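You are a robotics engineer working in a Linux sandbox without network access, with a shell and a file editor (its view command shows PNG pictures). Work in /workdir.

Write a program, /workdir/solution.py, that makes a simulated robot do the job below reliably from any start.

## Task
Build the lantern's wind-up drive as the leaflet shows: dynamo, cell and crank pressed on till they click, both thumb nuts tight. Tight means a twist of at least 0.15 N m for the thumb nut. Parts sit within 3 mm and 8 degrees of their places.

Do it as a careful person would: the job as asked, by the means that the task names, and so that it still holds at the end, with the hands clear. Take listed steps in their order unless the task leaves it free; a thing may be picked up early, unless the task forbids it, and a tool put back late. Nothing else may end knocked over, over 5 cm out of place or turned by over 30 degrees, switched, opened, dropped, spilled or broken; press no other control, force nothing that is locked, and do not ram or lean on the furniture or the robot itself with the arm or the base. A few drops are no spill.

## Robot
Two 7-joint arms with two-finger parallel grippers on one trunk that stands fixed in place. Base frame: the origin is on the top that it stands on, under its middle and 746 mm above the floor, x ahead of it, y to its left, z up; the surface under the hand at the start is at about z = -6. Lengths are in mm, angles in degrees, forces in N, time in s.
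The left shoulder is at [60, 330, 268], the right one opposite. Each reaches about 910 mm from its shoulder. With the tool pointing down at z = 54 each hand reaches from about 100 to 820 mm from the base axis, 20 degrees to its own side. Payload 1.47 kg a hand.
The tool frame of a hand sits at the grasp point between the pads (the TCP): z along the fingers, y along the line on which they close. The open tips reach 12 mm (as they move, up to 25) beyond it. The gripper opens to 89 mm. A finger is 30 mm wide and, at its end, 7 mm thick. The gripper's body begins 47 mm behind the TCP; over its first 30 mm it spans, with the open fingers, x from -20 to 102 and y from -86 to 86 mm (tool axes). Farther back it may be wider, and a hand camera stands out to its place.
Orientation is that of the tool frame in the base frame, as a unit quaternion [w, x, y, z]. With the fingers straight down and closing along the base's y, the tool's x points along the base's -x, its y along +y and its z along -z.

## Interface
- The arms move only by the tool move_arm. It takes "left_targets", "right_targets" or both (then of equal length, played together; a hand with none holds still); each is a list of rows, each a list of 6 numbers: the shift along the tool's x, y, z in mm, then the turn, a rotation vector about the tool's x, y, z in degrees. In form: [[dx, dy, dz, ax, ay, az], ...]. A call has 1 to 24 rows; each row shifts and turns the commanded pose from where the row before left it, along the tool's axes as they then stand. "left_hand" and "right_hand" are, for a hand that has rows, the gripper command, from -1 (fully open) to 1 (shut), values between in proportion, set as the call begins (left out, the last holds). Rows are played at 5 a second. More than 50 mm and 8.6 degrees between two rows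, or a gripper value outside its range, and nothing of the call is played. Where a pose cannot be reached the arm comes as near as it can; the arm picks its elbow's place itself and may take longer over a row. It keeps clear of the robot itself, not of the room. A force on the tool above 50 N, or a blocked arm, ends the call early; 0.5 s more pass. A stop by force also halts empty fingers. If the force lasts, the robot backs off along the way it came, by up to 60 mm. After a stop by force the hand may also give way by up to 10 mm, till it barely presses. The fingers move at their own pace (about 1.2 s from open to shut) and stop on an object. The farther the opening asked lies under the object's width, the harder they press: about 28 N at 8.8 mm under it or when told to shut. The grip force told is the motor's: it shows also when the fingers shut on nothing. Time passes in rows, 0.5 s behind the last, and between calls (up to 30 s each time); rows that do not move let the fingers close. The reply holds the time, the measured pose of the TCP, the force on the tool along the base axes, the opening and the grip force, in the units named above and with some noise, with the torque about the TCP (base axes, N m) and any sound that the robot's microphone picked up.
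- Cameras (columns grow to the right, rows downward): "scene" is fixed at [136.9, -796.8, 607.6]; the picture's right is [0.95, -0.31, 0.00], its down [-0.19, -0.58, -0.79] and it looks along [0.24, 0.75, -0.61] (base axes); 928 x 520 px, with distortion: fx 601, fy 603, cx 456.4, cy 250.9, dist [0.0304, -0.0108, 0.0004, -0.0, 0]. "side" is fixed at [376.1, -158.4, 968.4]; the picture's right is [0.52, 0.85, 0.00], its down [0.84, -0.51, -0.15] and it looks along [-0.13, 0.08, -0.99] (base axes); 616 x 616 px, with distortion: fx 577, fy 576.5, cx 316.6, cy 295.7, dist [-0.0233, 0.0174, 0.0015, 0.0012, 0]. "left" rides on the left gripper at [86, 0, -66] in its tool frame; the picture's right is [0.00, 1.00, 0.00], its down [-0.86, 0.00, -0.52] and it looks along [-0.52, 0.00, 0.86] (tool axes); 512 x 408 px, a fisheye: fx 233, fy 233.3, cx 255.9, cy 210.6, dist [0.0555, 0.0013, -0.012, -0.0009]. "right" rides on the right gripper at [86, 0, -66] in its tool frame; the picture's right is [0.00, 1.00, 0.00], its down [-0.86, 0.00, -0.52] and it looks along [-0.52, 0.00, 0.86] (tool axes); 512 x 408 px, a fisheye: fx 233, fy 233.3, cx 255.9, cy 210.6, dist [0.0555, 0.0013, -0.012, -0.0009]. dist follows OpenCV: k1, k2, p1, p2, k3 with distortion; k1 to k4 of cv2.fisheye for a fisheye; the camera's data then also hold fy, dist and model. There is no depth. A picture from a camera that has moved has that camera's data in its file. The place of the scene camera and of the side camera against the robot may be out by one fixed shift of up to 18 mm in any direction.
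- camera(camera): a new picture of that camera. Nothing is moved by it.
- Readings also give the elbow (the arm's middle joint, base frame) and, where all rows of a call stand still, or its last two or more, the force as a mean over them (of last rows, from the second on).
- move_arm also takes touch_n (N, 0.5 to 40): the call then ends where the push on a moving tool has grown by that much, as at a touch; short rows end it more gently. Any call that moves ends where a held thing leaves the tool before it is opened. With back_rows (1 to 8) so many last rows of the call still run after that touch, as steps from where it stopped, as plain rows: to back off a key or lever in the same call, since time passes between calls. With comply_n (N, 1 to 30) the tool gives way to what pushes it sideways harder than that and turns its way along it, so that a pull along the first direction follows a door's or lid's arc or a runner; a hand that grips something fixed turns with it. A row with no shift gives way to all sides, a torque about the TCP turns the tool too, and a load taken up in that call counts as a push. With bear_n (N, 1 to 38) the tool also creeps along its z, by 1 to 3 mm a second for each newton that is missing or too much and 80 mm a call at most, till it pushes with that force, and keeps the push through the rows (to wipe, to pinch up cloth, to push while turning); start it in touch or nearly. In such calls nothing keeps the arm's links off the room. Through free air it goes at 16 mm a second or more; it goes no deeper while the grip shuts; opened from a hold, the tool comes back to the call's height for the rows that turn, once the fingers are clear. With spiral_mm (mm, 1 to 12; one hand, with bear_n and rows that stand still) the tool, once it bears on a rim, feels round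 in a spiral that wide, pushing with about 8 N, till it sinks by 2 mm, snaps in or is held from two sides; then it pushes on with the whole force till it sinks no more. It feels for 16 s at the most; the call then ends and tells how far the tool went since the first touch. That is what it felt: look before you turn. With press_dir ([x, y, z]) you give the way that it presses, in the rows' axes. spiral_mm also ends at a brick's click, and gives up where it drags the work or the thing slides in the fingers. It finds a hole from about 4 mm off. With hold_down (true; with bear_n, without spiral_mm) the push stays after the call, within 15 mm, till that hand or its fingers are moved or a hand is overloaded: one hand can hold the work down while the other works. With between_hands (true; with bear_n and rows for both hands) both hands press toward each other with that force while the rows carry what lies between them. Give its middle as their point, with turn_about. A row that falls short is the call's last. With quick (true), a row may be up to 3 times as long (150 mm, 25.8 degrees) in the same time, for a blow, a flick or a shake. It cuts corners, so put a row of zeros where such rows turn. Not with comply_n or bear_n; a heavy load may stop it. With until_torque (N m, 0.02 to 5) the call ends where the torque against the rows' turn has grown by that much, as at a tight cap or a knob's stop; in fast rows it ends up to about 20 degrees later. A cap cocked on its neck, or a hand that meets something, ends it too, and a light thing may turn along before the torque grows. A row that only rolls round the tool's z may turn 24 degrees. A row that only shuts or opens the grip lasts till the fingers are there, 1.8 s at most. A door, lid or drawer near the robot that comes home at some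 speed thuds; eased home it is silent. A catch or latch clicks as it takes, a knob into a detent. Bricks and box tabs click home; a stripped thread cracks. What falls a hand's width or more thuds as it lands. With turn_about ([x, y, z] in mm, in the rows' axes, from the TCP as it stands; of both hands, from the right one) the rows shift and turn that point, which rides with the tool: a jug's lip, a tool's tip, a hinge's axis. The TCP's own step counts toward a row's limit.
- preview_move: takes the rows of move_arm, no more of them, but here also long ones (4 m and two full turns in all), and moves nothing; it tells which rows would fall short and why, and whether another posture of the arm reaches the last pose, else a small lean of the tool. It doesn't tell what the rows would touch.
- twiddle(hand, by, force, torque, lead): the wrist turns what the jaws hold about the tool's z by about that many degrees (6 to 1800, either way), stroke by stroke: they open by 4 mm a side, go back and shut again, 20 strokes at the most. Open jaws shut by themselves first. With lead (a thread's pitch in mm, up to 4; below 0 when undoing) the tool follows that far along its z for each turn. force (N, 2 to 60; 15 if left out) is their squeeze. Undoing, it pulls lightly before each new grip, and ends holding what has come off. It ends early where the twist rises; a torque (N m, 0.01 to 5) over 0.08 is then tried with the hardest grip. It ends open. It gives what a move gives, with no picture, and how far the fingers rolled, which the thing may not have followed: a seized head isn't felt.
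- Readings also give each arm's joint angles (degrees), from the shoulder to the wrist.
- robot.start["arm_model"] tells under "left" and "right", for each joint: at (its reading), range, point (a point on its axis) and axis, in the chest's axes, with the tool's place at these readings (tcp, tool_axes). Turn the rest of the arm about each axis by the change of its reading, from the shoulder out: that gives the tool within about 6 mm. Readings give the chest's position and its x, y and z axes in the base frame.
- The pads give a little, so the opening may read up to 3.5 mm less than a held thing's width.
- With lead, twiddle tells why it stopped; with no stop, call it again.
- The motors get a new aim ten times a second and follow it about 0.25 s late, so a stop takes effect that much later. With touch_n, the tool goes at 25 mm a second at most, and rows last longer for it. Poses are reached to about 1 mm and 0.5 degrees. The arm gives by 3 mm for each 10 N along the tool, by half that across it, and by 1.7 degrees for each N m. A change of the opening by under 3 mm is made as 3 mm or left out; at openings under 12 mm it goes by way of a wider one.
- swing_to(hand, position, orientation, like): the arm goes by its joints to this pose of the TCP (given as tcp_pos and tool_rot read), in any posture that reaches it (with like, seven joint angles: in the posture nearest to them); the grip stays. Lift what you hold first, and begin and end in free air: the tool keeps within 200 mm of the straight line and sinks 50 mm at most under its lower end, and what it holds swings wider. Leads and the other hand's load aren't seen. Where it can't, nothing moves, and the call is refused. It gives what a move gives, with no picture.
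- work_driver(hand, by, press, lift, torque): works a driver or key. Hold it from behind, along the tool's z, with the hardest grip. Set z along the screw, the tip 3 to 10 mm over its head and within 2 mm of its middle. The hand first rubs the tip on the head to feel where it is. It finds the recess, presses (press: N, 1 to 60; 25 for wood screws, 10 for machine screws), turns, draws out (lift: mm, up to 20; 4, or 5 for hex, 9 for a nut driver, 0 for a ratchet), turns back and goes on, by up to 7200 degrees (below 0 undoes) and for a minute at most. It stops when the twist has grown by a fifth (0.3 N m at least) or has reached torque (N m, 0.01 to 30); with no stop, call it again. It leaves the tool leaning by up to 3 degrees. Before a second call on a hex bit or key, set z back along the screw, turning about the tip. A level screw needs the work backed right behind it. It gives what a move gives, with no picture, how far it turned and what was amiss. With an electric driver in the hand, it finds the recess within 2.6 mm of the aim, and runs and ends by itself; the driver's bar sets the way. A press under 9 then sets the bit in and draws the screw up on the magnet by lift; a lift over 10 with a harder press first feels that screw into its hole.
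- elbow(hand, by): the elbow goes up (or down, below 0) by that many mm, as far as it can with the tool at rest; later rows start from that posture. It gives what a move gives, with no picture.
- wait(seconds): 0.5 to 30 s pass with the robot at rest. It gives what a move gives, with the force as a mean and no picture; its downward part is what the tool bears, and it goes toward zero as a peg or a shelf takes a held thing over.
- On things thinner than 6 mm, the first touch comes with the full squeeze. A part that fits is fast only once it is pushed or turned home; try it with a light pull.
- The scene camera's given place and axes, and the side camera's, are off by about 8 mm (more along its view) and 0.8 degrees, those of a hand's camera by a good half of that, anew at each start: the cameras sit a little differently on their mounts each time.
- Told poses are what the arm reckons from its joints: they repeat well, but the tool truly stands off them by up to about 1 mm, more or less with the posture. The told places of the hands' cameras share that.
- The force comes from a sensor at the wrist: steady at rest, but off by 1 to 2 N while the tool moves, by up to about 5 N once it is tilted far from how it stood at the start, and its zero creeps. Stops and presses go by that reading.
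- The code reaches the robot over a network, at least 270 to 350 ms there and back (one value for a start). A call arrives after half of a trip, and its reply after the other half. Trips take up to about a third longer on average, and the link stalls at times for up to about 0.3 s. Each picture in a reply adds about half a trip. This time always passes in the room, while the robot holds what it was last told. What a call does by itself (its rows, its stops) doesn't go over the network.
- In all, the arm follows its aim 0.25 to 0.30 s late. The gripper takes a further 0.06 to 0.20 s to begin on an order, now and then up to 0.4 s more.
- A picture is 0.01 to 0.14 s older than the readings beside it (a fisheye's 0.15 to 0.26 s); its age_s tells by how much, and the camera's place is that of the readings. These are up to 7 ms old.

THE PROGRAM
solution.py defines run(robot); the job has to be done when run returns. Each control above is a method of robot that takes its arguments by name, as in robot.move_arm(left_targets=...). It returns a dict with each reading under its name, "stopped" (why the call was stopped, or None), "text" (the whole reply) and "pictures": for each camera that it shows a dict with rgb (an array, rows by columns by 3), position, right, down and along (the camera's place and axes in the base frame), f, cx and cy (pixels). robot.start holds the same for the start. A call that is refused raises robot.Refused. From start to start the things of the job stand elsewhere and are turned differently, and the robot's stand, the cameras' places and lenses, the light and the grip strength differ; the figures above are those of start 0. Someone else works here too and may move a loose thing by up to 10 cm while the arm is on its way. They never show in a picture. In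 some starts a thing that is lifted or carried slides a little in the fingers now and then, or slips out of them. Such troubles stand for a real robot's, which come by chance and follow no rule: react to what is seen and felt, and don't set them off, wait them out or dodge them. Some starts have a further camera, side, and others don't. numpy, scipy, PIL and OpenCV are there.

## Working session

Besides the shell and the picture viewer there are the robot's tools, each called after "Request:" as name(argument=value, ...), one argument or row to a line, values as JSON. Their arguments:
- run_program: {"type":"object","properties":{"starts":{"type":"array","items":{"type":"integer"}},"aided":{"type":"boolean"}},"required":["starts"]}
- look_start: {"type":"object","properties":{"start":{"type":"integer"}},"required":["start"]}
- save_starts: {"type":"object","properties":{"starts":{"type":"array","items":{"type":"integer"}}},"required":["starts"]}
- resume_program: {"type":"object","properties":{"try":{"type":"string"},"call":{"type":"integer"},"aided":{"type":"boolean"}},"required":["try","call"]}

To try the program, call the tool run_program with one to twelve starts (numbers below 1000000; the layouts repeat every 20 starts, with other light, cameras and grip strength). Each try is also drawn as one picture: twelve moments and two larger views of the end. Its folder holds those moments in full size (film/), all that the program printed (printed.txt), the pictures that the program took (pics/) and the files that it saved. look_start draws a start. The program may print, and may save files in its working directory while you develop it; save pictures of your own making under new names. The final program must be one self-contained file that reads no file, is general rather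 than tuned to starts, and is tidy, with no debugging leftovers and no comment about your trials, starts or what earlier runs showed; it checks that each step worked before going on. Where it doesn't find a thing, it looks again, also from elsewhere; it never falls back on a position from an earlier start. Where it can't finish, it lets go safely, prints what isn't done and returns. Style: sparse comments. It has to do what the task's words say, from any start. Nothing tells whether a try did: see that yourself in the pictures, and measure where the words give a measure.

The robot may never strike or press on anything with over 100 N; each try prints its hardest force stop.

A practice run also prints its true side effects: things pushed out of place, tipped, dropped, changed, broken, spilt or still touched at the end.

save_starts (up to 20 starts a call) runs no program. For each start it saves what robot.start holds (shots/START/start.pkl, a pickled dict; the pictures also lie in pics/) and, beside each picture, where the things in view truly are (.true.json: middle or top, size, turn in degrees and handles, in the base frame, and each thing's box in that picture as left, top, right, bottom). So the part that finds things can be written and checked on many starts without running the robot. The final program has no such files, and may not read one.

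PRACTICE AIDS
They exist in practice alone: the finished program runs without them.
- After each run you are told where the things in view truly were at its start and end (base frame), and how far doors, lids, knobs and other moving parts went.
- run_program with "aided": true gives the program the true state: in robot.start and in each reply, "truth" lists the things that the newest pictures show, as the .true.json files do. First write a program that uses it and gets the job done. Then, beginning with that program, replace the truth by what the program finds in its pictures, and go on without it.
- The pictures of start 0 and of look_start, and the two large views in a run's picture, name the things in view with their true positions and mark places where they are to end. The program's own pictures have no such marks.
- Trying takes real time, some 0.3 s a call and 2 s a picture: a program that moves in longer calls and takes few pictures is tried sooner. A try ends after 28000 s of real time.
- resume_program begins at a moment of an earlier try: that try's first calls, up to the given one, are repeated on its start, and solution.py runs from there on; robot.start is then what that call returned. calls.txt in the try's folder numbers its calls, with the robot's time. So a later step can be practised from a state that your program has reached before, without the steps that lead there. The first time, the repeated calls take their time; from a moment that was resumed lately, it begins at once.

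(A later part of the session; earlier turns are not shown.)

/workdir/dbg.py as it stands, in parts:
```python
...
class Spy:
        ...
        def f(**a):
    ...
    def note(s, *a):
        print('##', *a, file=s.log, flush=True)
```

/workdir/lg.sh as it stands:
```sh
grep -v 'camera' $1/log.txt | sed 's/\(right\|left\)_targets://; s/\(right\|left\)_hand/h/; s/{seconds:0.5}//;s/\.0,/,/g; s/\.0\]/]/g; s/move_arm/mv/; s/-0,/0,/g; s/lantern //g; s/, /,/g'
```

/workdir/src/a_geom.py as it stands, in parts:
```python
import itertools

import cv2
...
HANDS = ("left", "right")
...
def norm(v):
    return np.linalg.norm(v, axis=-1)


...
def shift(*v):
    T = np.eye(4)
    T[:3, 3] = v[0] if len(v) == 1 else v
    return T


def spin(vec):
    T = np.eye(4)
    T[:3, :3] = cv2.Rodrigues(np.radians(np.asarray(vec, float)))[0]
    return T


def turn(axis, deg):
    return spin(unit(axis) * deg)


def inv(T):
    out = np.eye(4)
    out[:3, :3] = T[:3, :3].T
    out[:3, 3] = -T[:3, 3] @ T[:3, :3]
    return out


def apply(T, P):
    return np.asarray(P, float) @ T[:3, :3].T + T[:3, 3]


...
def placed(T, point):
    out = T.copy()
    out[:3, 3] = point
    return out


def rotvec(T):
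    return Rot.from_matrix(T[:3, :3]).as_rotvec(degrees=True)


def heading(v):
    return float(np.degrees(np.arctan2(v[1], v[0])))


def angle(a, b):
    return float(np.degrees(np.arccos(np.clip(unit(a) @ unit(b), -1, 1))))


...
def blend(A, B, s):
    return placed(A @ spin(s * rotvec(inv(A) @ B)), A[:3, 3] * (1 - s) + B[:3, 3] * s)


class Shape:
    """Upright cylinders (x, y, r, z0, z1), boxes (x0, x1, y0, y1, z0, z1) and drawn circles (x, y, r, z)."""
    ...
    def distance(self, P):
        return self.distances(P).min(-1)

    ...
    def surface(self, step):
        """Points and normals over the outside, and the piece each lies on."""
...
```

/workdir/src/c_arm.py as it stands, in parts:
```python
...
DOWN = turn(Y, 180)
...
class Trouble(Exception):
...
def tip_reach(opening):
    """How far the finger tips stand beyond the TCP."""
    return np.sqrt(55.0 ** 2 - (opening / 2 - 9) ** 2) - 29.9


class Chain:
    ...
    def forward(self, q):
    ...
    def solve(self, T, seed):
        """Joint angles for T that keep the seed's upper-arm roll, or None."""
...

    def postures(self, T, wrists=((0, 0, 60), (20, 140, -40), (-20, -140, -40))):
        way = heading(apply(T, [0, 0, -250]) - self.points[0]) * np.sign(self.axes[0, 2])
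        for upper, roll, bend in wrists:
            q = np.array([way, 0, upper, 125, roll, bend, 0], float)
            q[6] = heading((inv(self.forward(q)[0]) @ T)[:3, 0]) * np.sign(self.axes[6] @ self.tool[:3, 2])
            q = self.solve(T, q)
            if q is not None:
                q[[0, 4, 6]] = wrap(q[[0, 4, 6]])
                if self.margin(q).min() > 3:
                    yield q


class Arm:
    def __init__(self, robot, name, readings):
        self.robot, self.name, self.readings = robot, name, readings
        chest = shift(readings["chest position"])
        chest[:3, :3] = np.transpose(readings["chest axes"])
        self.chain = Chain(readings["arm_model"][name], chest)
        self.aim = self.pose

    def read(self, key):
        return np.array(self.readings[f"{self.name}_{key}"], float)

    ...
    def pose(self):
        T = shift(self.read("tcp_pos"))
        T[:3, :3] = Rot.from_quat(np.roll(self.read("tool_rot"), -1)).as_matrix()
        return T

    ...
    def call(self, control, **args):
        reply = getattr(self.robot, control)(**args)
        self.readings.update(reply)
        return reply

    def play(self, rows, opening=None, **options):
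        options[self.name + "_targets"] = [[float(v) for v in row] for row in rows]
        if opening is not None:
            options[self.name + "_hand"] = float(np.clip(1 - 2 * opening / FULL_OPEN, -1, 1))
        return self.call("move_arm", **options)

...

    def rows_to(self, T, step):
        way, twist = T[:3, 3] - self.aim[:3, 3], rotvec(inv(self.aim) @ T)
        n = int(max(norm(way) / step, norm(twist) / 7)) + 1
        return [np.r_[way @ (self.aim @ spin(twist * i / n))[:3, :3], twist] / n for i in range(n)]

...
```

View /workdir/runs/004_start0/film.png

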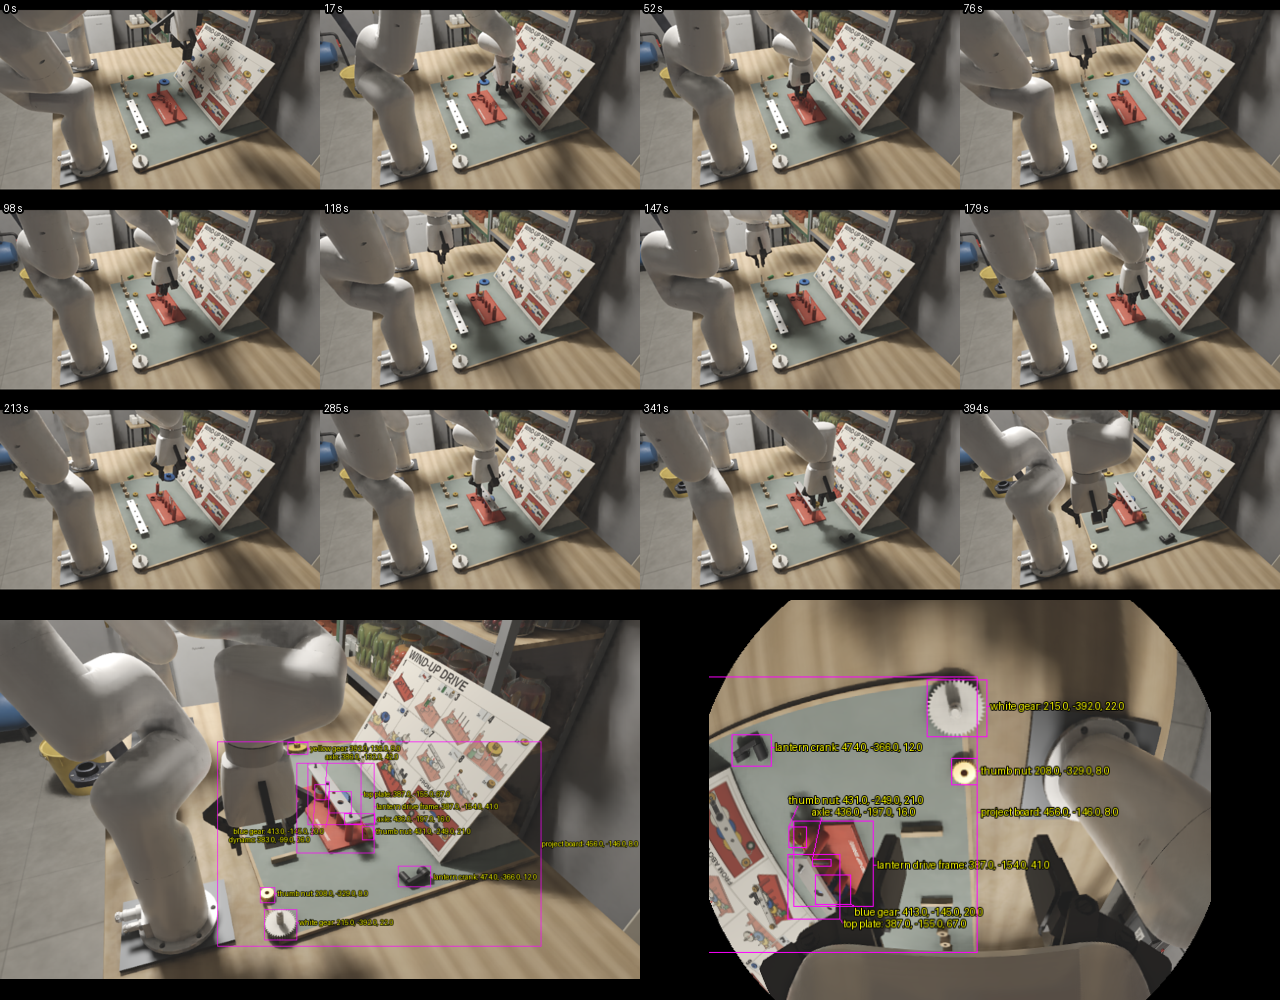

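```bash
cd /workdir
cat > src/b_kit.py <<'E'


# ---------------------------------------------------------------- the kit
# Frame axes: x along the gear train towards the crank, y towards the leaflet, z up from the board.

FLOOR, POST_TOP, STUD_TOP, POST_X = 6.0, 61.5, 76.0, 90.0
BOSSES = ((-22.5, 29.0), (10.0, 39.0), (42.5, 49.0))
FRAME = Shape(
    [(s * POST_X, 0, 8, FLOOR, POST_TOP) for s in (-1, 1)]
    + [(s * POST_X, 0, 3, POST_TOP, STUD_TOP) for s in (-1, 1)]
    + [(x, 0, 5.6, FLOOR, top) for x, top in BOSSES]
    + [(-55, 0, 17.2, FLOOR, 12), (-60, -34, 12, FLOOR, 16)],
    [(-106, 106, -50, 50, 0, FLOOR), (-106, 106, -50, -48, 0, 8.5), (-106, 106, 48, 50, 0, 8.5)],
    [(x, 0, 3.2, top) for x, top in BOSSES] + [(-55, 0, 14.8, 12), (-60, -34, 9.6, 16)])
BOARD_DEPTH = 9.0
BOARD = Shape(boxes=[(-260, 260, -200, 330, -BOARD_DEPTH, 0)])
BUSHES = [(x, -140.0) for x in (-125, -170, -215)]
PLATE_REST = (25.0, -140.0, 12.0)
HOLDERS = Shape([(x, y, 9, 0, 20) for x, y in BUSHES], [(x - 4, x + 4, -163, -117, 0, 12) for x in (-40, 90)])
LEAFLET = Shape(boxes=[(-212, 212, 0, 8, 0, 325)])
LEAFLET_PLACE = shift(0, 132, 0) @ turn(X, -35)


class Kind:
    def __init__(self, name, shape, paints):
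        self.name, self.shape, self.paints = name, shape, paints
        self.points, self.normals, self.pieces = shape.surface(3.0)
        self.middle = (self.points.min(0) + self.points.max(0)) / 2
        self.radius = norm(self.points - self.middle).max()


WHEEL = (0, 0, 25.2, 0, 8)
GEAR = Shape([WHEEL, (0, 0, 7.8, 8, 19)], circles=[(0, 0, 3.3, 0), (0, 0, 3.3, 19)])
YELLOW = Kind("yellow gear", GEAR, ("yellow", "yellow"))
BLUE = Kind("blue gear", GEAR, ("blue", "blue"))
WHITE = Kind("white gear", Shape([WHEEL, (0, 0, 5.5, 8, 30), (0, 0, 4, 30, 38)]), ("white",) * 3)
DYNAMO = Kind("dynamo", Shape([(0, 0, 14, 0, 22), (0, 0, 7.8, 22, 32)]), ("steel", "brass"))
CELL = Kind("cell", Shape([(0, 0, 9, 0, 33.8), (0, 0, 6.5, 33.8, 34)]), ("green", "steel"))
NUT = Kind("thumb nut", Shape([(0, 0, 12, 0, 11)], circles=[(0, 0, 3.3, 0), (0, 0, 3.3, 11)]), ("brass",))
CRANK = Kind("crank", Shape([(0, 0, 10, 0, 17), (36, 0, 7, 6, 28)], [(0, 40, -6, 6, 0, 6)]), ("black",) * 3)
AXLE = Kind("axle", Shape([(0, 0, 3, 0, 66)]), ("steel",))
PLATE_HOLES = ((-POST_X, 3.6), (BOSSES[0][0], 3.6), (BOSSES[1][0], 3.6), (BOSSES[2][0], 6.5), (POST_X, 3.6))
PLATE = Kind("top plate", Shape(boxes=[(-102, 102, -15, 15, 0, 5)],
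                                circles=[(x, 0, r, z) for x, r in PLATE_HOLES for z in (0, 5)]), ("steel",))
E
cat > src/d_plan.py <<'E'


# ---------------------------------------------------------------- free ways

CAMERA_AT = np.array([86.0, 0.0, -66.0])


def finger_boxes(opening):
    half, tip, boxes = opening / 2, tip_reach(opening), []
    for x, y0, y1, z0, z1 in ((15, 0, 7, -40, 0), (10, 0, 11, -40, -14), (15, 0, 22, -55, -32), (15, 0, 42, -95, -47)):
        boxes += [(-x, x, half + y0, half + y1, tip + z0, tip + z1), (-x, x, -half - y1, -half - y0, tip + z0, tip + z1)]
    return boxes


@functools.lru_cache(maxsize=None)
def hand_shape(*openings):
    body = [(-24, 24, -52, 52, -85, -47), (-33, 33, -52, 52, -150, -85), (66, 104, -20, 20, -95, -50),
            (20, 80, -10, 10, -140, -70)]
    shape = Shape([(0, 0, 40, -190, -125), (0, 0, 52, -290, -170)], body + sum(map(finger_boxes, openings), []))
    shape.corners = shape.surface(45.0)[0]
    return shape


def arm_balls(chain, q):
    """The column, the links and the wrist as spheres (x, y, z, r)."""
    T, at, _ = chain.forward(q)
    runs = ((at[0] * [1, 1, 0], at[0] * [1, 1, 0.45], 3, 56), (at[0] * [1, 1, 0.7], at[0], 2, 66),
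            (at[0], at[3], 5, 62), (at[3], at[4], 6, 52), (at[4], apply(T, [0, 0, -247]), 2, 50))
    return T, np.vstack([np.c_[np.linspace(a, b, n), np.full(n, r)] for a, b, n, r in runs])


MAST = np.array([(0, 0, z, r) for z, r in ((10, 58), (45, 58), (80, 55))] + [(-30, 0, z, 40) for z in range(120, 700, 50)])


def ball_gap(a, b):
    return (norm(a[:, None, :3] - b[None, :, :3]) - a[:, None, 3] - b[None, :, 3]).min()


class Space:
    """What a hand has to keep clear of."""

    def __init__(self, board, points):
        self.board, self.points = board, points
        self.to_board, self.to_leaflet = inv(board), inv(board @ LEAFLET_PLACE)

    def height(self, P):
        P = apply(self.to_board, P)
        return np.minimum(BOARD.distance(P), P[..., 2] + BOARD_DEPTH)

    def leaflet_gap(self, P):
        P = apply(self.to_leaflet, P)
        P[..., 1] = np.minimum(P[..., 1], 0)
        return LEAFLET.distance(P)

    def gap(self, shape, outline, T):
        """Least distance of a shape from the things, and from the ground."""
        P = apply(inv(T), self.points)
        P = P[((P > outline.min(0) - 20) & (P < outline.max(0) + 20)).all(1)]
        outline = apply(T, outline)
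        things = shape.distance(P).min() if len(P) else 20.0
        return min(things, 20.0, self.leaflet_gap(outline).min() - 4), self.height(outline).min()

    def hand_gap(self, T, *openings):
        shape = hand_shape(*(int(round(w)) for w in openings))
        return self.gap(shape, shape.corners, T)


class Mover:
    def __init__(self, robot):
        readings = dict(robot.start)
        self.robot = robot
        self.arms = {name: Arm(robot, name, readings) for name in HANDS}

    def other(self, arm):
        return self.arms[HANDS[arm.name == "left"]]

    def body_gap(self, arm, q, space):
        T, balls = arm_balls(arm.chain, q)
        corners = apply(T, hand_shape(60).corners)
        hand = np.c_[corners, np.zeros(len(corners))]
        moving = np.vstack([hand, balls[-5:]])
        fixed = np.vstack([balls[:5], balls[:5] * [1, -1, 1, 1], MAST])
        links = balls[7:]
        room = np.minimum(space.leaflet_gap(links[:, :3]), space.height(links[:, :3]) - 50) - links[:, 3] - 15
        return min(ball_gap(moving, fixed), ball_gap(hand, balls[5:13]), room.min())

    def strain(self, arm, q, space):
        """How awkward a posture is; inf if it cannot be had."""
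        margin = arm.chain.margin(q)
        gap = self.body_gap(arm, q, space) if margin.min() > 2 else -1
        if gap < 0:
            return np.inf
        tight = np.maximum(1 - margin / [15, 15, 15, 10, 10, 15, 25], 0) ** 2
        straight = max(1 - abs(q[5]) / 25, 0) + max(1 - (q[3] - 25) / 25, 0)
        return 3 * tight.sum() + 3 * max(1 - gap / 35, 0) ** 2 + 3 * straight + 2 * (q[5] < 0) + abs(q[4]) / 150

    def posture(self, arm, poses, space):
        """The easiest posture at the first pose from which the others follow: (strain, joints)."""
        best = (np.inf, None)
        if norm(apply(poses[0], [0, 0, -247]) - arm.chain.points[0]) > 725:
            return best
        for first in arm.chain.postures(poses[0]):
            q, cost = first, self.strain(arm, first, space)
            for T in poses[1:]:
                after = arm.chain.solve(T, q) if np.isfinite(cost) else None
                if after is None or np.abs(after - q).max() > 60:
                    cost = np.inf
                    break
                q, cost = after, max(cost, self.strain(arm, after, space))
            if cost < best[0]:
                best = (cost, first)
            if best[0] < 3:
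                break
        return best

    def path_gap(self, arm, T, space):
        gap = min(space.hand_gap(T, arm.opening))
        if arm.load:
            kind, held = arm.load
            gap = min(gap, *space.gap(kind.shape, kind.points, T @ held))
        return gap

    def joint_path(self, arm, qa, qb):
        way = norm(arm.chain.forward(qa)[0][:3, 3] - arm.chain.forward(qb)[0][:3, 3])
        return np.linspace(qa, qb, int(max(np.abs(qb - qa).max() / 5, way / 15)) + 2)

    def route(self, arm, goal, q, space):
        """Tool poses up, across and down to the goal, at the lowest height that is clear."""
        start, chain = arm.pose, arm.chain
        flip = abs(q[4] - arm.joints[4]) > 100 or q[5] * arm.joints[5] < 0
        lowest = space.board[2, 3] + 190 if flip else min(start[2, 3], goal[2, 3])
        for level in lowest + np.arange(0, 260, 25):
            A, B = (shift(0, 0, max(level - T[2, 3], 0)) @ T for T in (start, goal))
            qa, qb = chain.solve(A, arm.joints), chain.solve(B, q)
            if qa is None or qb is None:
                continue
            joints = self.joint_path(arm, qa, qb)
            across = [chain.forward(j)[0] for j in joints]
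            need = min(12, self.path_gap(arm, A, space) - 1, self.path_gap(arm, B, space) - 1)
            if need < 5 or any(self.path_gap(arm, T, space) < need for T in across):
                continue
            if any(self.path_gap(arm, blend(B, goal, s), space) < 1 for s in (0.25, 0.5, 0.75)):
                continue
            if flip or all(self.body_gap(arm, j, space) > -8 for j in joints[1:-1:2]):
                return A, across[1:-1], B, qb, flip
        raise Trouble(f"no free way for the {arm.name} arm")

    def travel(self, arm, goal, q, space):
        A, across, B, qb, flip = self.route(arm, goal, q, space)
        if flip:
            arm.follow([A])
            arm.swing(B, qb)
        else:
            arm.follow([A] + across + [B])
            if np.abs(arm.joints - qb).max() > 15:
                arm.swing(B, qb)
        arm.follow([goal])
        if not arm.is_at(goal):
            raise Trouble(f"the {arm.name} arm fell short")

    def park(self, arm, space):
        side = np.sign(arm.chain.points[0][1])
        goal = shift(290, side * 560, 270) @ turn(Z, side * 135) @ DOWN
        if not arm.is_at(goal):
            self.travel(arm, goal, self.posture(arm, [goal], space)[1], space)

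    def go(self, arm, goal, space, q=None):
        if q is None:
            q = self.posture(arm, [goal], space)[1]
        if q is None:
            raise Trouble(f"out of the {arm.name} arm's reach")
        self.park(self.other(arm), space)
        self.travel(arm, goal, q, space)
E
python3 - <<'E'
import re
s=open('src/a_geom.py').read().replace("import itertools\n","import functools\nimport itertools\n");open('src/a_geom.py','w').write(s)
s=open('src/c_arm.py').read()
i=s.index('    def rows_to')
s=s[:i]+'''    def is_at(self, T, mm=3.0):
        return norm(self.pose[:3, 3] - T[:3, 3]) < mm and norm(rotvec(inv(self.pose) @ T)) < 2

    def follow(self, poses, step=35.0, **options):
        """Play rows through the poses. Returns why it stopped, or None."""
        rows, last = [], self.aim
        for i, T in enumerate(poses):
            ahead = inv(last) @ poses[min(i + 1, len(poses) - 1)]
            if 0 < i < len(poses) - 1 and norm(ahead[:3, 3]) < step and norm(rotvec(ahead)) < 8:
                continue
            rows, last = rows + rows_between(last, T, step), T
        stopped = None
        for batch in np.array_split(rows, -(-len(rows) // 24)) if rows else ():
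            stopped = self.play(batch, **options)["stopped"]
            if stopped:
                break
        self.aim = last.copy() if self.is_at(last, 2.0) and not stopped else self.pose
        return stopped

    def swing(self, T, q):
        try:
            self.call("swing_to", hand=self.name, position=T[:3, 3].tolist(), like=q.tolist(),
                      orientation=np.roll(Rot.from_matrix(T[:3, :3]).as_quat(), 1).tolist())
        except self.robot.Refused as why:
            raise Trouble(f"the {self.name} arm cannot swing there: {why}")
        self.aim = T.copy() if self.is_at(T, 2.0) else self.pose
'''
s=s.replace("        self.aim = self.pose\n\n","        self.aim = self.pose\n        self.load = None\n\n",1)
s=s.replace('''class Arm:''','''def rows_between(A, B, step):
    way, twist = B[:3, 3] - A[:3, 3], rotvec(inv(A) @ B)
    n = int(np.ceil(max(norm(way) / step, norm(twist) / 8) - 1e-4))
    return [np.r_[way @ (A @ spin(twist * i / n))[:3, :3], twist] / n for i in range(n)]


class Arm:''')
s=s.replace('''    def postures(self, T, wrists=((0, 0, 60), (20, 140, -40), (-20, -140, -40))):
        way = heading(apply(T, [0, 0, -250]) - self.points[0]) * np.sign(self.axes[0, 2])
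        for upper, roll, bend in wrists:''','''    def postures(self, T):
        way = heading(apply(T, [0, 0, -250]) - self.points[0]) * np.sign(self.axes[0, 2])
        for upper, roll, bend in ((0, 0, 60), (25, -155, -45), (-25, 155, -45)):''')
open('src/c_arm.py','w').write(s)
E
cat > exp2.py <<'E'
KINDS = {'yellow gear': YELLOW, 'blue gear': BLUE, 'white gear': WHITE, 'dynamo': DYNAMO, 'storage cell': CELL, 'thumb nut': NUT, 'lantern crank': CRANK, 'axle': AXLE, 'top plate': PLATE}
def run(robot):
    import time
    robot = Spy(robot); m = Mover(robot); L, R = m.arms['left'], m.arms['right']
    rng = np.random.default_rng(int(robot.start['left_tcp_pos'][0]))
    tr = robot.start['truth']; f = [t for t in tr if 'frame' in t['name']][0]
    F = shift(f['centre'][0], f['centre'][1], f['foot_top_z'][0]) @ turn(Z, f['yaw'])
    pts = [apply(F, FRAME.surface(5)[0]), apply(F, HOLDERS.surface(5)[0])]
    for t in tr:
        if t['name'] in KINDS:
            k = KINDS[t['name']]; pts.append(apply(shift(t['centre']) @ turn(Z, t['yaw']) @ shift(-k.middle), k.points))
    space = Space(F, np.vstack(pts)); n = [0]
    def snap(a, tag, c=None):
        r = robot.camera(camera=a.name)
        pickle.dump((r['pictures'][a.name], {k: v for k, v in a.readings.items() if k not in ('pictures', 'truth', 'text')}, r['truth'], c), open(f'snap{n[0]:03d}_{a.name}_{tag}.pkl', 'wb')); n[0] += 1
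    def vp(c, dist, yaw, lean, off):
        T = turn(Z, yaw) @ turn(Y, lean) @ DOWN
        d = (T @ turn(Y, -off))[:3, 2]
        return placed(T, c - d * dist - T[:3, :3] @ CAMERA_AT), d
    y0 = f['yaw'] + 90
    todo = [t for t in tr if t['name'] in KINDS and t['name'] != 'axle'] + [t for t in tr if t['name'] == 'axle'][1:2]
    for a, s in ((R, 1), (L, -1)):
        for tag, T in [('survey', shift(apply(F, [s * 200, -50, 270])) @ turn(Z, y0 - s * 30) @ DOWN), ('survey', shift(apply(F, [s * 50, -50, 270])) @ turn(Z, y0 - s * 10) @ DOWN)] + \
              [('frame', vp(apply(F, [0, 0, 30]), d, y0 - s * y, l, o)[0]) for d, y, l, o in ((190, 10, -20, 25), (170, 10, 20, 15), (190, 90, 0, 20), (190, 150, 0, 25))]:
            try: m.go(a, T, space); snap(a, tag)
            except Trouble as e: robot.note('trouble', e); print('trouble', tag, e)
        for t in list(todo):
            c = np.array(t['centre'])
            if a is R and c[1] > 0: continue
            todo.remove(t); dirs = []
            for k in range(3):
                t0 = time.time(); cand = []
                for yaw in np.arange(0, 360, 30) + rng.uniform(0, 30):
                    for off in (0, 35):
                        T, d = vp(c, 160 if off else 170, yaw, 0, off)
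                        if any(angle(d, e) < 30 for e in dirs) or min(space.hand_gap(T, 89)) < 12: continue
                        cost, q = m.posture(a, [T], space)
                        if q is not None: cand.append((cost + np.abs(q - a.joints).max() / 100, T, q, d))
                for cost, T, q, d in sorted(cand, key=lambda c: c[0])[:2]:
                    try:
                        m.go(a, T, space, q); snap(a, t['name'].split()[-1] if 'gear' not in t['name'] else t['name'].split()[0], c); dirs.append(d); break
                    except Trouble as e: robot.note('trouble', e); print('trouble', t['name'], e, np.round(q))
                else: print('no view', t['name'], k)
    print('cpu', time.process_time())
E
cat src/a_geom.py src/b_kit.py src/c_arm.py src/d_plan.py dbg.py exp2.py > solution.py
```

```text
(no output)
```

Request:
run_program(
  starts=[0,14,2],
  aided=true,
)

```text
start 0: the program ran to its end; ended at 190 s after 110 calls; force stops 0; side effects: none; picture: runs/005_start0/film.png
truly, at the start (base frame, mm): axle middle [239.0, 56.0, 36.0], turned -87.0 degrees; axle middle [241.0, 11.0, 36.0], turned -87.0 degrees; axle middle [244.0, -34.0, 36.0], turned -87.0 degrees; yellow gear middle [392.0, 126.0, 9.0], turned 164.0 degrees; blue gear middle [446.0, 26.0, 12.0], turned 113.0 degrees; white gear middle [215.0, -392.0, 22.0], turned -54.0 degrees; top plate middle [253.0, -184.0, 17.0], turned -87.0 degrees; dynamo middle [486.0, -87.0, 19.0], turned -31.0 degrees; storage cell middle [292.0, 125.0, 3.0], turned 121.0 degrees; thumb nut middle [282.0, -36.0, 8.0], turned -101.0 degrees; thumb nut middle [207.0, -330.0, 8.0], turned 15.0 degrees; lantern crank middle [474.0, -366.0, 12.0], turned -168.0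 degrees; lantern drive frame middle [391.0, -150.0, 41.0], turned -87.0 degrees; leaflet middle [619.0, -137.0, 136.0], turned -87.0 degrees; project board middle [456.0, -146.0, 8.0], turned -87.0 degrees
truly, at the end (base frame, mm): axle middle [239.0, 56.0, 36.0], turned -87.0 degrees; axle middle [241.0, 11.0, 36.0], turned -87.0 degrees; axle middle [244.0, -34.0, 36.0], turned -87.0 degrees; yellow gear middle [392.0, 126.0, 9.0], turned 164.0 degrees; blue gear middle [446.0, 26.0, 12.0], turned 113.0 degrees; white gear middle [215.0, -392.0, 22.0], turned -54.0 degrees; top plate middle [253.0, -184.0, 17.0], turned -87.0 degrees; dynamo middle [486.0, -87.0, 19.0], turned -31.0 degrees; storage cell middle [292.0, 125.0, 3.0], turned 121.0 degrees; thumb nut middle [282.0, -36.0, 8.0], turned -101.0 degrees; thumb nut middle [207.0, -330.0, 8.0], turned 15.0 degrees; lantern crank middle [474.0, -366.0, 12.0], turned -168.0 degrees; lantern drive frame middle [391.0, -150.0, 41.0], turned -87.0 degrees; project board middle [456.0, -146.0, 8.0], turned -87.0 degrees; leaflet middle [619.0, -137.0, 136.0], turned -87.0 degrees
trouble white gear the right arm cannot swing there: it found no way there; nothing moved [ -55.  -17.   25.  159. -168.  -37.  -70.]
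trouble white gear the right arm cannot swing there: it found no way there; nothing moved [ -55.  -16.   25.  159. -168.  -37. -100.]
no view white gear 1
trouble white gear the right arm cannot swing there: it found no way there; nothing moved [ -55.  -17.   25.  159. -168.  -37.  -72.]
trouble white gear the right arm cannot swing there: it found no way there; nothing moved [ -55.  -16.   25.  159. -169.  -37. -101.]
no view white gear 2
trouble thumb nut the right arm fell short [ -30.  -18.   25.  163. -167.  -34.   78.]
trouble thumb nut the right arm cannot swing there: it found no way there; nothing moved [ -31.  -19.   25.  164. -166.  -34.   47.]
no view thumb nut 2
cpu 3.990213994

start 14: the program ran to its end; ended at 231 s after 118 calls; force stops 0; side effects: none; picture: runs/005_start14/film.png
truly, at the start (base frame, mm): axle middle [178.0, 226.0, 39.0], turned -97.0 degrees; axle middle [172.0, 181.0, 39.0], turned -97.0 degrees; axle middle [167.0, 136.0, 39.0], turned -97.0 degrees; yellow gear middle [289.0, 266.0, 13.0], turned -153.0 degrees; blue gear middle [375.0, 197.0, 15.0], turned 10.0 degrees; white gear middle [256.0, -271.0, 22.0], turned 42.0 degrees; top plate middle [149.0, -12.0, 20.0], turned -97.0 degrees; dynamo middle [85.0, 182.0, 10.0], turned 88.0 degrees; storage cell middle [447.0, 261.0, 6.0], turned 21.0 degrees; thumb nut middle [76.0, -70.0, 8.0], turned 70.0 degrees; thumb nut middle [182.0, -154.0, 11.0], turned -167.0 degrees; lantern crank middle [218.0, 153.0, 14.0], turned 141.0 degrees; leaflet middle [518.0, -32.0, 138.0], turned -97.0 degrees; project board middle [356.0, -12.0, 11.0], turned -97.0 degrees; lantern drive frame middle [291.0, -4.0, 44.0], turned -97.0 degrees
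truly, at the end (base frame, mm): axle middle [221.0, 192.0, 39.0], turned -99.0 degrees; axle middle [216.0, 147.0, 39.0], turned -105.0 degrees; axle middle [208.0, 103.0, 39.0], turned -98.0 degrees; yellow gear middle [315.0, 256.0, 6.0], turned -96.0 degrees; blue gear middle [410.0, 167.0, 15.0], turned 9.0 degrees; white gear middle [284.0, -320.0, 20.0], turned 20.0 degrees; top plate middle [186.0, -43.0, 20.0], turned -98.0 degrees; dynamo middle [85.0, 182.0, 10.0], turned 88.0 degrees; storage cell middle [447.0, 261.0, 6.0], turned 21.0 degrees; thumb nut middle [84.0, -72.0, 2.0], turned 61.0 degrees; thumb nut middle [219.0, -187.0, 11.0], turned -168.0 degrees; lantern crank middle [254.0, 124.0, 14.0], turned 140.0 degrees; lantern drive frame middle [330.0, -39.0, 44.0], turned -98.0 degrees; project board middle [395.0, -48.0, 11.0], turned -98.0 degrees
no view white gear 2
cpu 4.33125018

start 2: the program ran to its end; ended at 217 s after 112 calls; force stops 0; side effects: none; picture: runs/005_start2/film.png
truly, at the start (base frame, mm): axle middle [205.0, 247.0, 40.0], turned -96.0 degrees; axle middle [200.0, 202.0, 40.0], turned -96.0 degrees; axle middle [196.0, 158.0, 40.0], turned -96.0 degrees; yellow gear middle [278.0, 256.0, 16.0], turned 60.0 degrees; blue gear middle [441.0, 287.0, 12.0], turned -68.0 degrees; white gear middle [291.0, -182.0, 26.0], turned 165.0 degrees; top plate middle [181.0, 8.0, 21.0], turned -96.0 degrees; dynamo middle [209.0, 306.0, 18.0], turned 179.0 degrees; storage cell middle [403.0, -79.0, 16.0], turned 24.0 degrees; thumb nut middle [407.0, 7.0, 12.0], turned -79.0 degrees; thumb nut middle [399.0, -262.0, 9.0], turned 166.0 degrees; lantern crank middle [112.0, -35.0, 12.0], turned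 -157.0 degrees; leaflet middle [550.0, -4.0, 139.0], turned -96.0 degrees; project board middle [387.0, 13.0, 12.0], turned -96.0 degrees; lantern drive frame middle [323.0, 19.0, 45.0], turned -96.0 degrees
truly, at the end (base frame, mm): axle middle [205.0, 247.0, 40.0], turned -96.0 degrees; axle middle [200.0, 202.0, 40.0], turned -96.0 degrees; axle middle [196.0, 158.0, 40.0], turned -96.0 degrees; yellow gear middle [278.0, 256.0, 16.0], turned 60.0 degrees; blue gear middle [441.0, 287.0, 12.0], turned -68.0 degrees; white gear middle [291.0, -182.0, 26.0], turned 165.0 degrees; top plate middle [181.0, 8.0, 21.0], turned -96.0 degrees; dynamo middle [209.0, 306.0, 18.0], turned 179.0 degrees; storage cell middle [403.0, -79.0, 16.0], turned 24.0 degrees; thumb nut middle [407.0, 7.0, 12.0], turned -79.0 degrees; thumb nut middle [399.0, -262.0, 9.0], turned 166.0 degrees; lantern crank middle [112.0, -35.0, 12.0], turned -157.0 degrees; lantern drive frame middle [323.0, 19.0, 45.0], turned -96.0 degrees; project board middle [387.0, 13.0, 12.0], turned -96.0 degrees; leaflet middle [550.0, -4.0, 139.0], turned -96.0 degrees
cpu 4.070395627
```

```bash
cd /workdir; python3 - <<'E'
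import pickle,glob,numpy as np
for f in sorted(glob.glob('runs/005_start14/snap*')):
    p,d,t,c=pickle.load(open(f,'rb')); h=f.split('_')[2]
    print(f[21:-4],d['clock'],d[h+'_tcp_pos'],[(x['name'][-5:],x['centre']) for x in t if x['name'] in('project board','leaflet')])
E
sh lg.sh runs/005_start14 | grep -c stopped; sh lg.sh runs/005_start14 | grep 'stopped\|sound' | cut -c1-300;  sh lg.sh runs/005_start0 | grep 'swing\|stopped\|short' | cut -c1-300
```

```text
000_right_survey 15.7 [216.5, -196.2, 275.9] [('board', [356.0, -12.0, 11.0]), ('aflet', [518.0, -32.0, 138.0])]
001_right_survey 21.5 [235.1, -47.6, 276.2] [('board', [356.0, -12.0, 11.0]), ('aflet', [518.0, -32.0, 138.0])]
002_right_frame 24.3 [261.1, 5.5, 137.8] [('board', [356.0, -12.0, 11.0]), ('aflet', [518.0, -32.0, 138.0])]
003_right_frame 27.1 [360.8, -24.9, 114.1] [('board', [356.0, -12.0, 11.0]), ('aflet', [518.0, -32.0, 138.0])]
004_right_frame 30.9 [288.7, -25.9, 147.7] [('board', [356.0, -12.0, 11.0]), ('aflet', [518.0, -32.0, 138.0])]
005_right_frame 36.4 [285.9, -6.1, 141.7] [('board', [356.0, -12.0, 11.0]), ('aflet', [518.0, -32.0, 138.0])]
006_right_white 42.1 [263.5, -185.5, 125.7] [('board', [356.0, -12.0, 11.0]), ('aflet', [518.0, -32.0, 138.0])]
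007_right_white 51.4 [261.2, -268.8, 86.9] [('board', [356.0, -12.0, 11.0]), ('aflet', [518.0, -32.0, 138.0])]
008_right_plate 55.9 [174.1, -93.4, 124.4] [('board', [356.0, -12.0, 11.0]), ('aflet', [518.0, -32.0, 138.0])]
009_right_plate 58.5 [146.1, -6.5, 85.2] [('board', [356.0, -12.0, 11.0]), ('aflet', [518.0, -32.0, 138.0])]
010_right_plate 64.9 [153.3, -9.0, 85.2] [('board', [356.0, -12.0, 11.0]), ('aflet', [518.0, -32.0, 138.0])]
011_right_nut 69.5 [81.5, -72.3, 73.2] [('board', [356.0, -12.0, 11.0]), ('aflet', [518.0, -32.0, 138.0])]
012_right_nut 72.9 [5.5, -119.1, 111.8] [('board', [356.0, -12.0, 11.0])]
013_right_nut 77.9 [75.2, -64.5, 72.8] [('board', [356.0, -12.0, 11.0]), ('aflet', [518.0, -32.0, 138.0])]
014_right_nut 84.0 [263.0, -182.9, 114.7] [('board', [356.0, -12.0, 11.0]), ('aflet', [518.0, -32.0, 138.0])]
015_right_nut 88.9 [182.2, -148.3, 76.4] [('board', [356.0, -12.0, 11.0]), ('aflet', [518.0, -32.0, 138.0])]
016_right_nut 92.7 [186.6, -150.7, 76.1] [('board', [356.0, -12.0, 11.0]), ('aflet', [518.0, -32.0, 138.0])]
017_left_survey 110.4 [265.6, 201.1, 275.6] [('board', [356.0, -12.0, 11.0]), ('aflet', [518.0, -32.0, 138.0])]
018_left_survey 113.2 [247.3, 51.2, 276.0] [('board', [356.0, -12.0, 11.0]), ('aflet', [518.0, -32.0, 138.0])]
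019_left_frame 117.6 [260.0, -6.0, 137.4] [('board', [356.0, -12.0, 11.0]), ('aflet', [518.0, -32.0, 138.0])]
020_left_frame 120.6 [364.1, -1.2, 114.1] [('board', [356.0, -12.0, 11.0]), ('aflet', [518.0, -32.0, 138.0])]
021_left_frame 124.8 [293.7, 16.1, 148.7] [('board', [356.0, -12.0, 11.0]), ('aflet', [518.0, -32.0, 138.0])]
022_left_frame 128.9 [285.9, -0.7, 142.2] [('board', [356.0, -12.0, 11.0]), ('aflet', [518.0, -32.0, 138.0])]
023_left_yellow 134.2 [294.7, 264.5, 78.1] [('board', [356.0, -12.0, 11.0]), ('aflet', [518.0, -32.0, 138.0])]
024_left_yellow 138.2 [291.6, 260.8, 78.2] [('board', [356.0, -12.0, 11.0]), ('aflet', [518.0, -32.0, 138.0])]
025_left_yellow 142.9 [322.0, 345.3, 116.5] [('board', [356.0, -12.0, 11.0]), ('aflet', [518.0, -32.0, 138.0])]
026_left_blue 146.1 [412.5, 275.7, 119.5] [('board', [356.0, -12.0, 11.0]), ('aflet', [518.0, -32.0, 138.0])]
027_left_blue 149.1 [369.5, 195.0, 80.6] [('board', [356.0, -12.0, 11.0]), ('aflet', [518.0, -32.0, 138.0])]
028_left_blue 155.5 [374.8, 191.1, 79.6] [('board', [356.0, -12.0, 11.0]), ('aflet', [518.0, -32.0, 138.0])]
029_left_dynamo 160.6 [155.7, 133.6, 113.5] [('board', [356.0, -12.0, 11.0]), ('aflet', [518.0, -32.0, 138.0])]
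030_left_dynamo 168.5 [88.2, 177.3, 75.2] [('board', [356.0, -12.0, 11.0])]
031_left_dynamo 172.6 [89.8, 183.1, 75.2] [('board', [356.0, -12.0, 11.0])]
032_left_cell 180.2 [361.9, 277.2, 109.4] [('board', [395.0, -48.0, 11.0]), ('aflet', [555.0, -68.0, 138.0])]
033_left_cell 182.6 [453.3, 261.4, 71.1] [('board', [395.0, -48.0, 11.0]), ('aflet', [555.0, -68.0, 138.0])]
034_left_cell 188.4 [447.7, 266.3, 71.6] [('board', [395.0, -48.0, 11.0]), ('aflet', [555.0, -68.0, 138.0])]
035_left_crank 194.1 [187.8, 72.1, 117.9] [('board', [395.0, -48.0, 11.0]), ('aflet', [555.0, -68.0, 138.0])]
036_left_crank 199.9 [222.9, 154.9, 79.0] [('board', [395.0, -48.0, 11.0]), ('aflet', [555.0, -68.0, 138.0])]
037_left_crank 213.2 [213.3, 152.0, 81.1] [('board', [395.0, -48.0, 11.0]), ('aflet', [555.0, -68.0, 138.0])]
038_left_axle 216.5 [255.4, 201.7, 143.3] [('board', [395.0, -48.0, 11.0]), ('aflet', [555.0, -68.0, 138.0])]
039_left_axle 224.2 [172.2, 186.6, 104.4] [('board', [395.0, -48.0, 11.0])]
040_left_axle 230.5 [165.8, 181.9, 104.2] [('board', [395.0, -48.0, 11.0])]
0
2 l swing_to {} t6.5 p[289.8,560.1,270.3] F[0,-0.4,0.2] M[0.07,-0.01,0] o88.8 g0.1 q[-43,-30,-2,138,-1,72,-89]  
4 r swing_to {} t10.8 p[351.9,-352.4,273.5] F[-0.6,0.4,-0.3] M[-0.06,-0.1,0.01] o88.8 g0.1 q[-5,-37,1,142,0,75,-158]  
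7 r swing_to {} t14.9 p[343.2,-203,272.8] F[-0.1,0.6,-0.5] M[-0.09,-0.03,0] o88.8 g0.0 q[26,-33,-1,140,-1,74,-148]  
18 r swing_to {} t36.8 p[233.7,-475.9,126.2] F[-0.7,0.4,0] M[-0.06,-0.1,0] o88.8 g0.1 q[-38,-46,-2,171,-2,54,-140]  
21 swing_to REFUSED it found no way there; nothing moved {'position': [210,-394.9,193],'like': [-62.8,-33.4,25,150.4,-164.6,-61.3,-79]}
## trouble the right arm cannot swing there: it found no way there; nothing moved
23 swing_to REFUSED it found no way there; nothing moved {'position': [212.1,-397,193],'like': [-62.7,-32.6,25,149.9,-164.9,-61,-108.6]}
## trouble the right arm cannot swing there: it found no way there; nothing moved
25 swing_to REFUSED it found no way there; nothing moved {'position': [210.1,-395,193],'like': [-62.9,-33.4,25,150.4,-164.6,-61.3,-80.4]}
## trouble the right arm cannot swing there: it found no way there; nothing moved
26 swing_to REFUSED it found no way there; nothing moved {'position': [212.2,-397.1,193],'like': [-62.7,-32.6,25,149.9,-164.9,-61,-109.9]}
## trouble the right arm cannot swing there: it found no way there; nothing moved
28 r swing_to {} t46.5 p[295.9,-258.7,120.8] F[-0.3,0.4,-0.6] M[-0.06,-0.05,0.01] o88.8 g0.0 q[18,-38,-1,169,-1,50,-102]  
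33 r swing_to {} t55.3 p[255.3,-179,82] F[0.1,0.7,-0.4] M[-0.1,0.02,0.01] o88.8 g0.1 q[37,-31,0,172,0,39,-26]  
40 r swing_to {} t66.8 p[482.5,-82.4,84] F[0,0.3,-0.5] M[-0.06,-0.02,0] o88.8 g0.0 q[28,16,3,123,-1,41,-100]  
45 r swing_to {} t73.0 p[276.6,-34.2,72.8] F[0,0.3,-0.8] M[-0.05,0,0] o88.8 g0.0 q[52,-3,1,150,0,33,-110]  
54 r swing_to {} t95.5 p[212.7,-328.1,192.6] F[0.3,0.8,-0.7] M[-0.11,0.04,0.01] o88.8 g0.0 q[-44,-38,27,153,-162,-63,135]  
57 r mv {[-0.6,-6.2,0,0,-0.1,-70.9]} t101.1 p[208.3,-324.8,73] F[-0.3,0.1,-0.3] M[-0.03,-0.04,0.01] o88.8 g0.0  right hand out of reach,approached as far as the arm can: row 12 (row 12: the arm would meet the robot's body; short by 1.0 mm and 6.0 degrees)
58 r mv {[0.3,-0.9,-0.1,-0.1,-0.1,-13.7]} t102.2 p[208.3,-324.8,73] F[-0.1,0.1,-0.4] M[-0.03,-0.03,0] o88.8 g0.0  right hand out of reach,approached as far as the arm can: row 1 (row 1: the arm would meet the robot's body; short by 1.0 mm and 7.0 degrees)
## trouble the right arm fell short
59 r mv {[0.1,-3.6,-0.1,-0.1,-0.1,-43.7]} t103.2 p[208.3,-324.8,73] F[-0.2,0.2,-0.4] M[-0.03,-0.03,0] o88.8 g0.1  right hand out of reach,approached as far as the arm can: row 1 (row 1: the arm would meet the robot's body; short by 0.0 mm and 5.0 degrees)
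60 swing_to REFUSED it found no way there; nothing moved {'position': [204.6,-324.8,73.1],'like': [-30.7,-18.7,25,163.6,-166,-34.3,46.8]}
## trouble the right arm cannot swing there: it found no way there; nothing moved
61 r mv {[0.1,-0.2,-120,0,0,0]} t104.7 p[208.3,-325.1,79.6] F[0.1,0.4,-0.3] M[-0.06,0.01,0] o88.8 g0.0  right hand out of reach,approached as far as the arm can: row 1 (row 1: the arm would meet the robot's body; short by 24.0 mm and 0.0 degrees)
62 r swing_to {} t109.0 p[479,-367.4,193.2] F[-0.3,0.2,-0.4] M[-0.02,-0.05,0] o88.8 g0.1 q[-8,-7,3,130,0,56,9]  
70 r swing_to {} t123.0 p[289.8,-559.4,269.7] F[-0.3,0.2,-0.6] M[-0.03,-0.05,0.01] o88.8 g0.0 q[-42,-30,-3,138,-1,72,-89]  
72 l swing_to {} t130.0 p[330.3,47.3,272.5] F[-0.5,-0.6,0] M[0.08,-0.07,0.01] o88.8 g0.0 q[46,-17,1,127,0,70,-101]  
85 l swing_to {} t154.1 p[396.2,122.6,74.3] F[-0.7,-0.4,0.1] M[0.07,-0.11,0.01] o88.8 g0.0 q[49,2,-18,144,1,34,-4]  
88 l swing_to {} t157.9 p[321.1,174.7,112.7] F[-0.2,-0.2,0.2] M[0.04,-0.03,0.01] o88.8 g0.1 q[30,-22,0,159,0,42,-4]  
97 l swing_to {} t172.7 p[447.8,20.4,77.5] F[-0.5,-0.1,-0.2] M[0.01,-0.07,0.01] o88.8 g0.0 q[35,17,4,122,-2,41,-30]  
```

```bash
cd /workdir; sh lg.sh runs/005_start14 | grep ' t17[0-9]\.\| t18[0-3]\.' | cut -c1-250; ls runs/003_start0/film; python3 - <<'E'
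import pickle,glob,numpy as np
for f in sorted(glob.glob('runs/003_start0/snap*'))[6:22]:
    p,d=pickle.load(open(f,'rb')); h=f.split('_')[2]
    print(f[20:-4],d['clock'],d[h+'_tcp_pos'],d[h+'_ft_force'],[(x['name'][-5:],x['centre'],x['yaw']) for x in d['truth'] if x['name'] in('dynamo','leaflet')])
E
```

```text
86 l mv {[-0.1,-5.9,0,-0.1,0,-66.3]} t172.6 p[89.8,183.1,75.2] F[-0.3,-0.3,0.5] M[0.04,-0.05,-0.01] o88.8 g0.1  
88 l mv {[-0.9,0.2,-120.9,-0.1,0,0]} t174.2 p[90,183.2,81.2] F[-0.2,-0.4,0.6] M[0.05,-0.04,-0.01] o88.8 g0.1  left hand out of reach,approached as far as the arm can: row 1 (row 1: the arm would meet the robot's body; short by 24.0 mm and 0.0 degrees
89 l swing_to {} t178.8 p[362.3,277.5,195.9] F[-0.3,-0.2,0.6] M[0.01,-0.05,-0.01] o88.8 g0.0 q[10,-31,0,151,0,60,-1]  
90 l mv {[0,0,86,0,0,0]} t180.2 p[361.9,277.2,109.4] F[-0.3,0.3,0.3] M[-0.05,-0.04,-0.01] o88.8 g0.0  
92 l mv {[90.9,8.1,38.7,0,0,-17.1]} t182.6 p[453.3,261.4,71.1] F[-0.2,-0.2,0.3] M[0.03,-0.04,0] o88.8 g0.1  
00_0s.png
01_17s.png
02_38s.png
03_48s.png
04_67s.png
05_80s.png
06_101s.png
07_113s.png
08_141s.png
09_157s.png
10_188s.png
11_209s.png
006_right_frame 42.9 [313.7, -149.8, 139.6] [-0.3, 0.1, -0.6] [('ynamo', [486.0, -87.0, 19.0], -31.0), ('aflet', [619.0, -137.0, 136.0], -87.0)]
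007_right_frame 46.6 [476.2, -149.8, 125.2] [-0.5, 0.2, -0.4] [('ynamo', [486.0, -87.0, 19.0], -31.0), ('aflet', [619.0, -137.0, 136.0], -87.0)]
008_right_frame 49.6 [476.4, -219.8, 110.1] [-0.5, 0.6, -0.6] [('ynamo', [486.0, -87.0, 19.0], -31.0), ('aflet', [619.0, -137.0, 136.0], -87.0)]
009_right_frame 54.1 [343.8, -219.8, 104.8] [-0.1, 0.3, -0.5] [('ynamo', [486.0, -87.0, 19.0], -31.0), ('aflet', [619.0, -137.0, 136.0], -87.0)]
010_right_frame 58.6 [476.3, -150.0, 110.1] [-0.4, 0.8, -0.5] [('ynamo', [486.0, -87.0, 19.0], -31.0), ('aflet', [619.0, -137.0, 136.0], -87.0)]
011_right_frame 63.0 [343.4, -150.2, 104.8] [-0.2, 0.6, -0.4] [('ynamo', [486.0, -87.0, 19.0], -31.0), ('aflet', [619.0, -137.0, 136.0], -87.0)]
012_right_frame 67.4 [476.2, -80.3, 109.9] [-0.2, 0.5, -0.7] [('ynamo', [486.0, -87.0, 19.0], -31.0), ('aflet', [619.0, -137.0, 136.0], -87.0)]
013_right_frame 71.8 [343.6, -80.1, 104.5] [-0.1, 0.4, -0.5] [('ynamo', [486.0, -87.0, 19.0], -31.0), ('aflet', [619.0, -137.0, 136.0], -87.0)]
014_right_crank 101.8 [558.4, -351.0, 56.3] [0.0, 0.6, -0.5] [('ynamo', [486.0, -87.0, 19.0], -31.0), ('aflet', [629.0, -141.0, 136.0], -84.0)]
015_right_crank 107.3 [480.5, -403.8, 71.6] [0.3, 0.5, -0.4] [('ynamo', [486.0, -87.0, 19.0], -31.0), ('aflet', [629.0, -141.0, 136.0], -84.0)]
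016_right_crank 112.7 [557.7, -351.6, 116.8] [-0.1, 0.3, -0.2] [('ynamo', [486.0, -87.0, 19.0], -31.0), ('aflet', [629.0, -141.0, 136.0], -84.0)]
017_right_crank 117.9 [436.1, -372.6, 71.2] [0.1, 0.4, -0.6] [('ynamo', [486.0, -87.0, 19.0], -31.0), ('aflet', [629.0, -141.0, 136.0], -84.0)]
018_right_crank 123.2 [557.9, -351.0, 116.0] [-0.3, 0.5, -0.5] [('ynamo', [486.0, -87.0, 19.0], -31.0), ('aflet', [629.0, -141.0, 136.0], -84.0)]
019_right_dynamo 132.3 [570.7, -87.2, 122.9] [0.2, 0.1, -0.7] [('ynamo', [487.0, -86.0, 19.0], -31.0), ('aflet', [667.0, -114.0, 136.0], -79.0)]
020_right_dynamo 135.5 [486.6, -87.0, 57.4] [-0.1, 0.5, -0.2] [('ynamo', [495.0, -154.0, 19.0], -30.0), ('aflet', [667.0, -114.0, 136.0], -79.0)]
021_left_gripper 148.2 [379.9, 78.2, 411.7] [-0.7, -0.6, -0.1] [('ynamo', [495.0, -154.0, 19.0], -30.0), ('aflet', [667.0, -114.0, 136.0], -79.0)]
```

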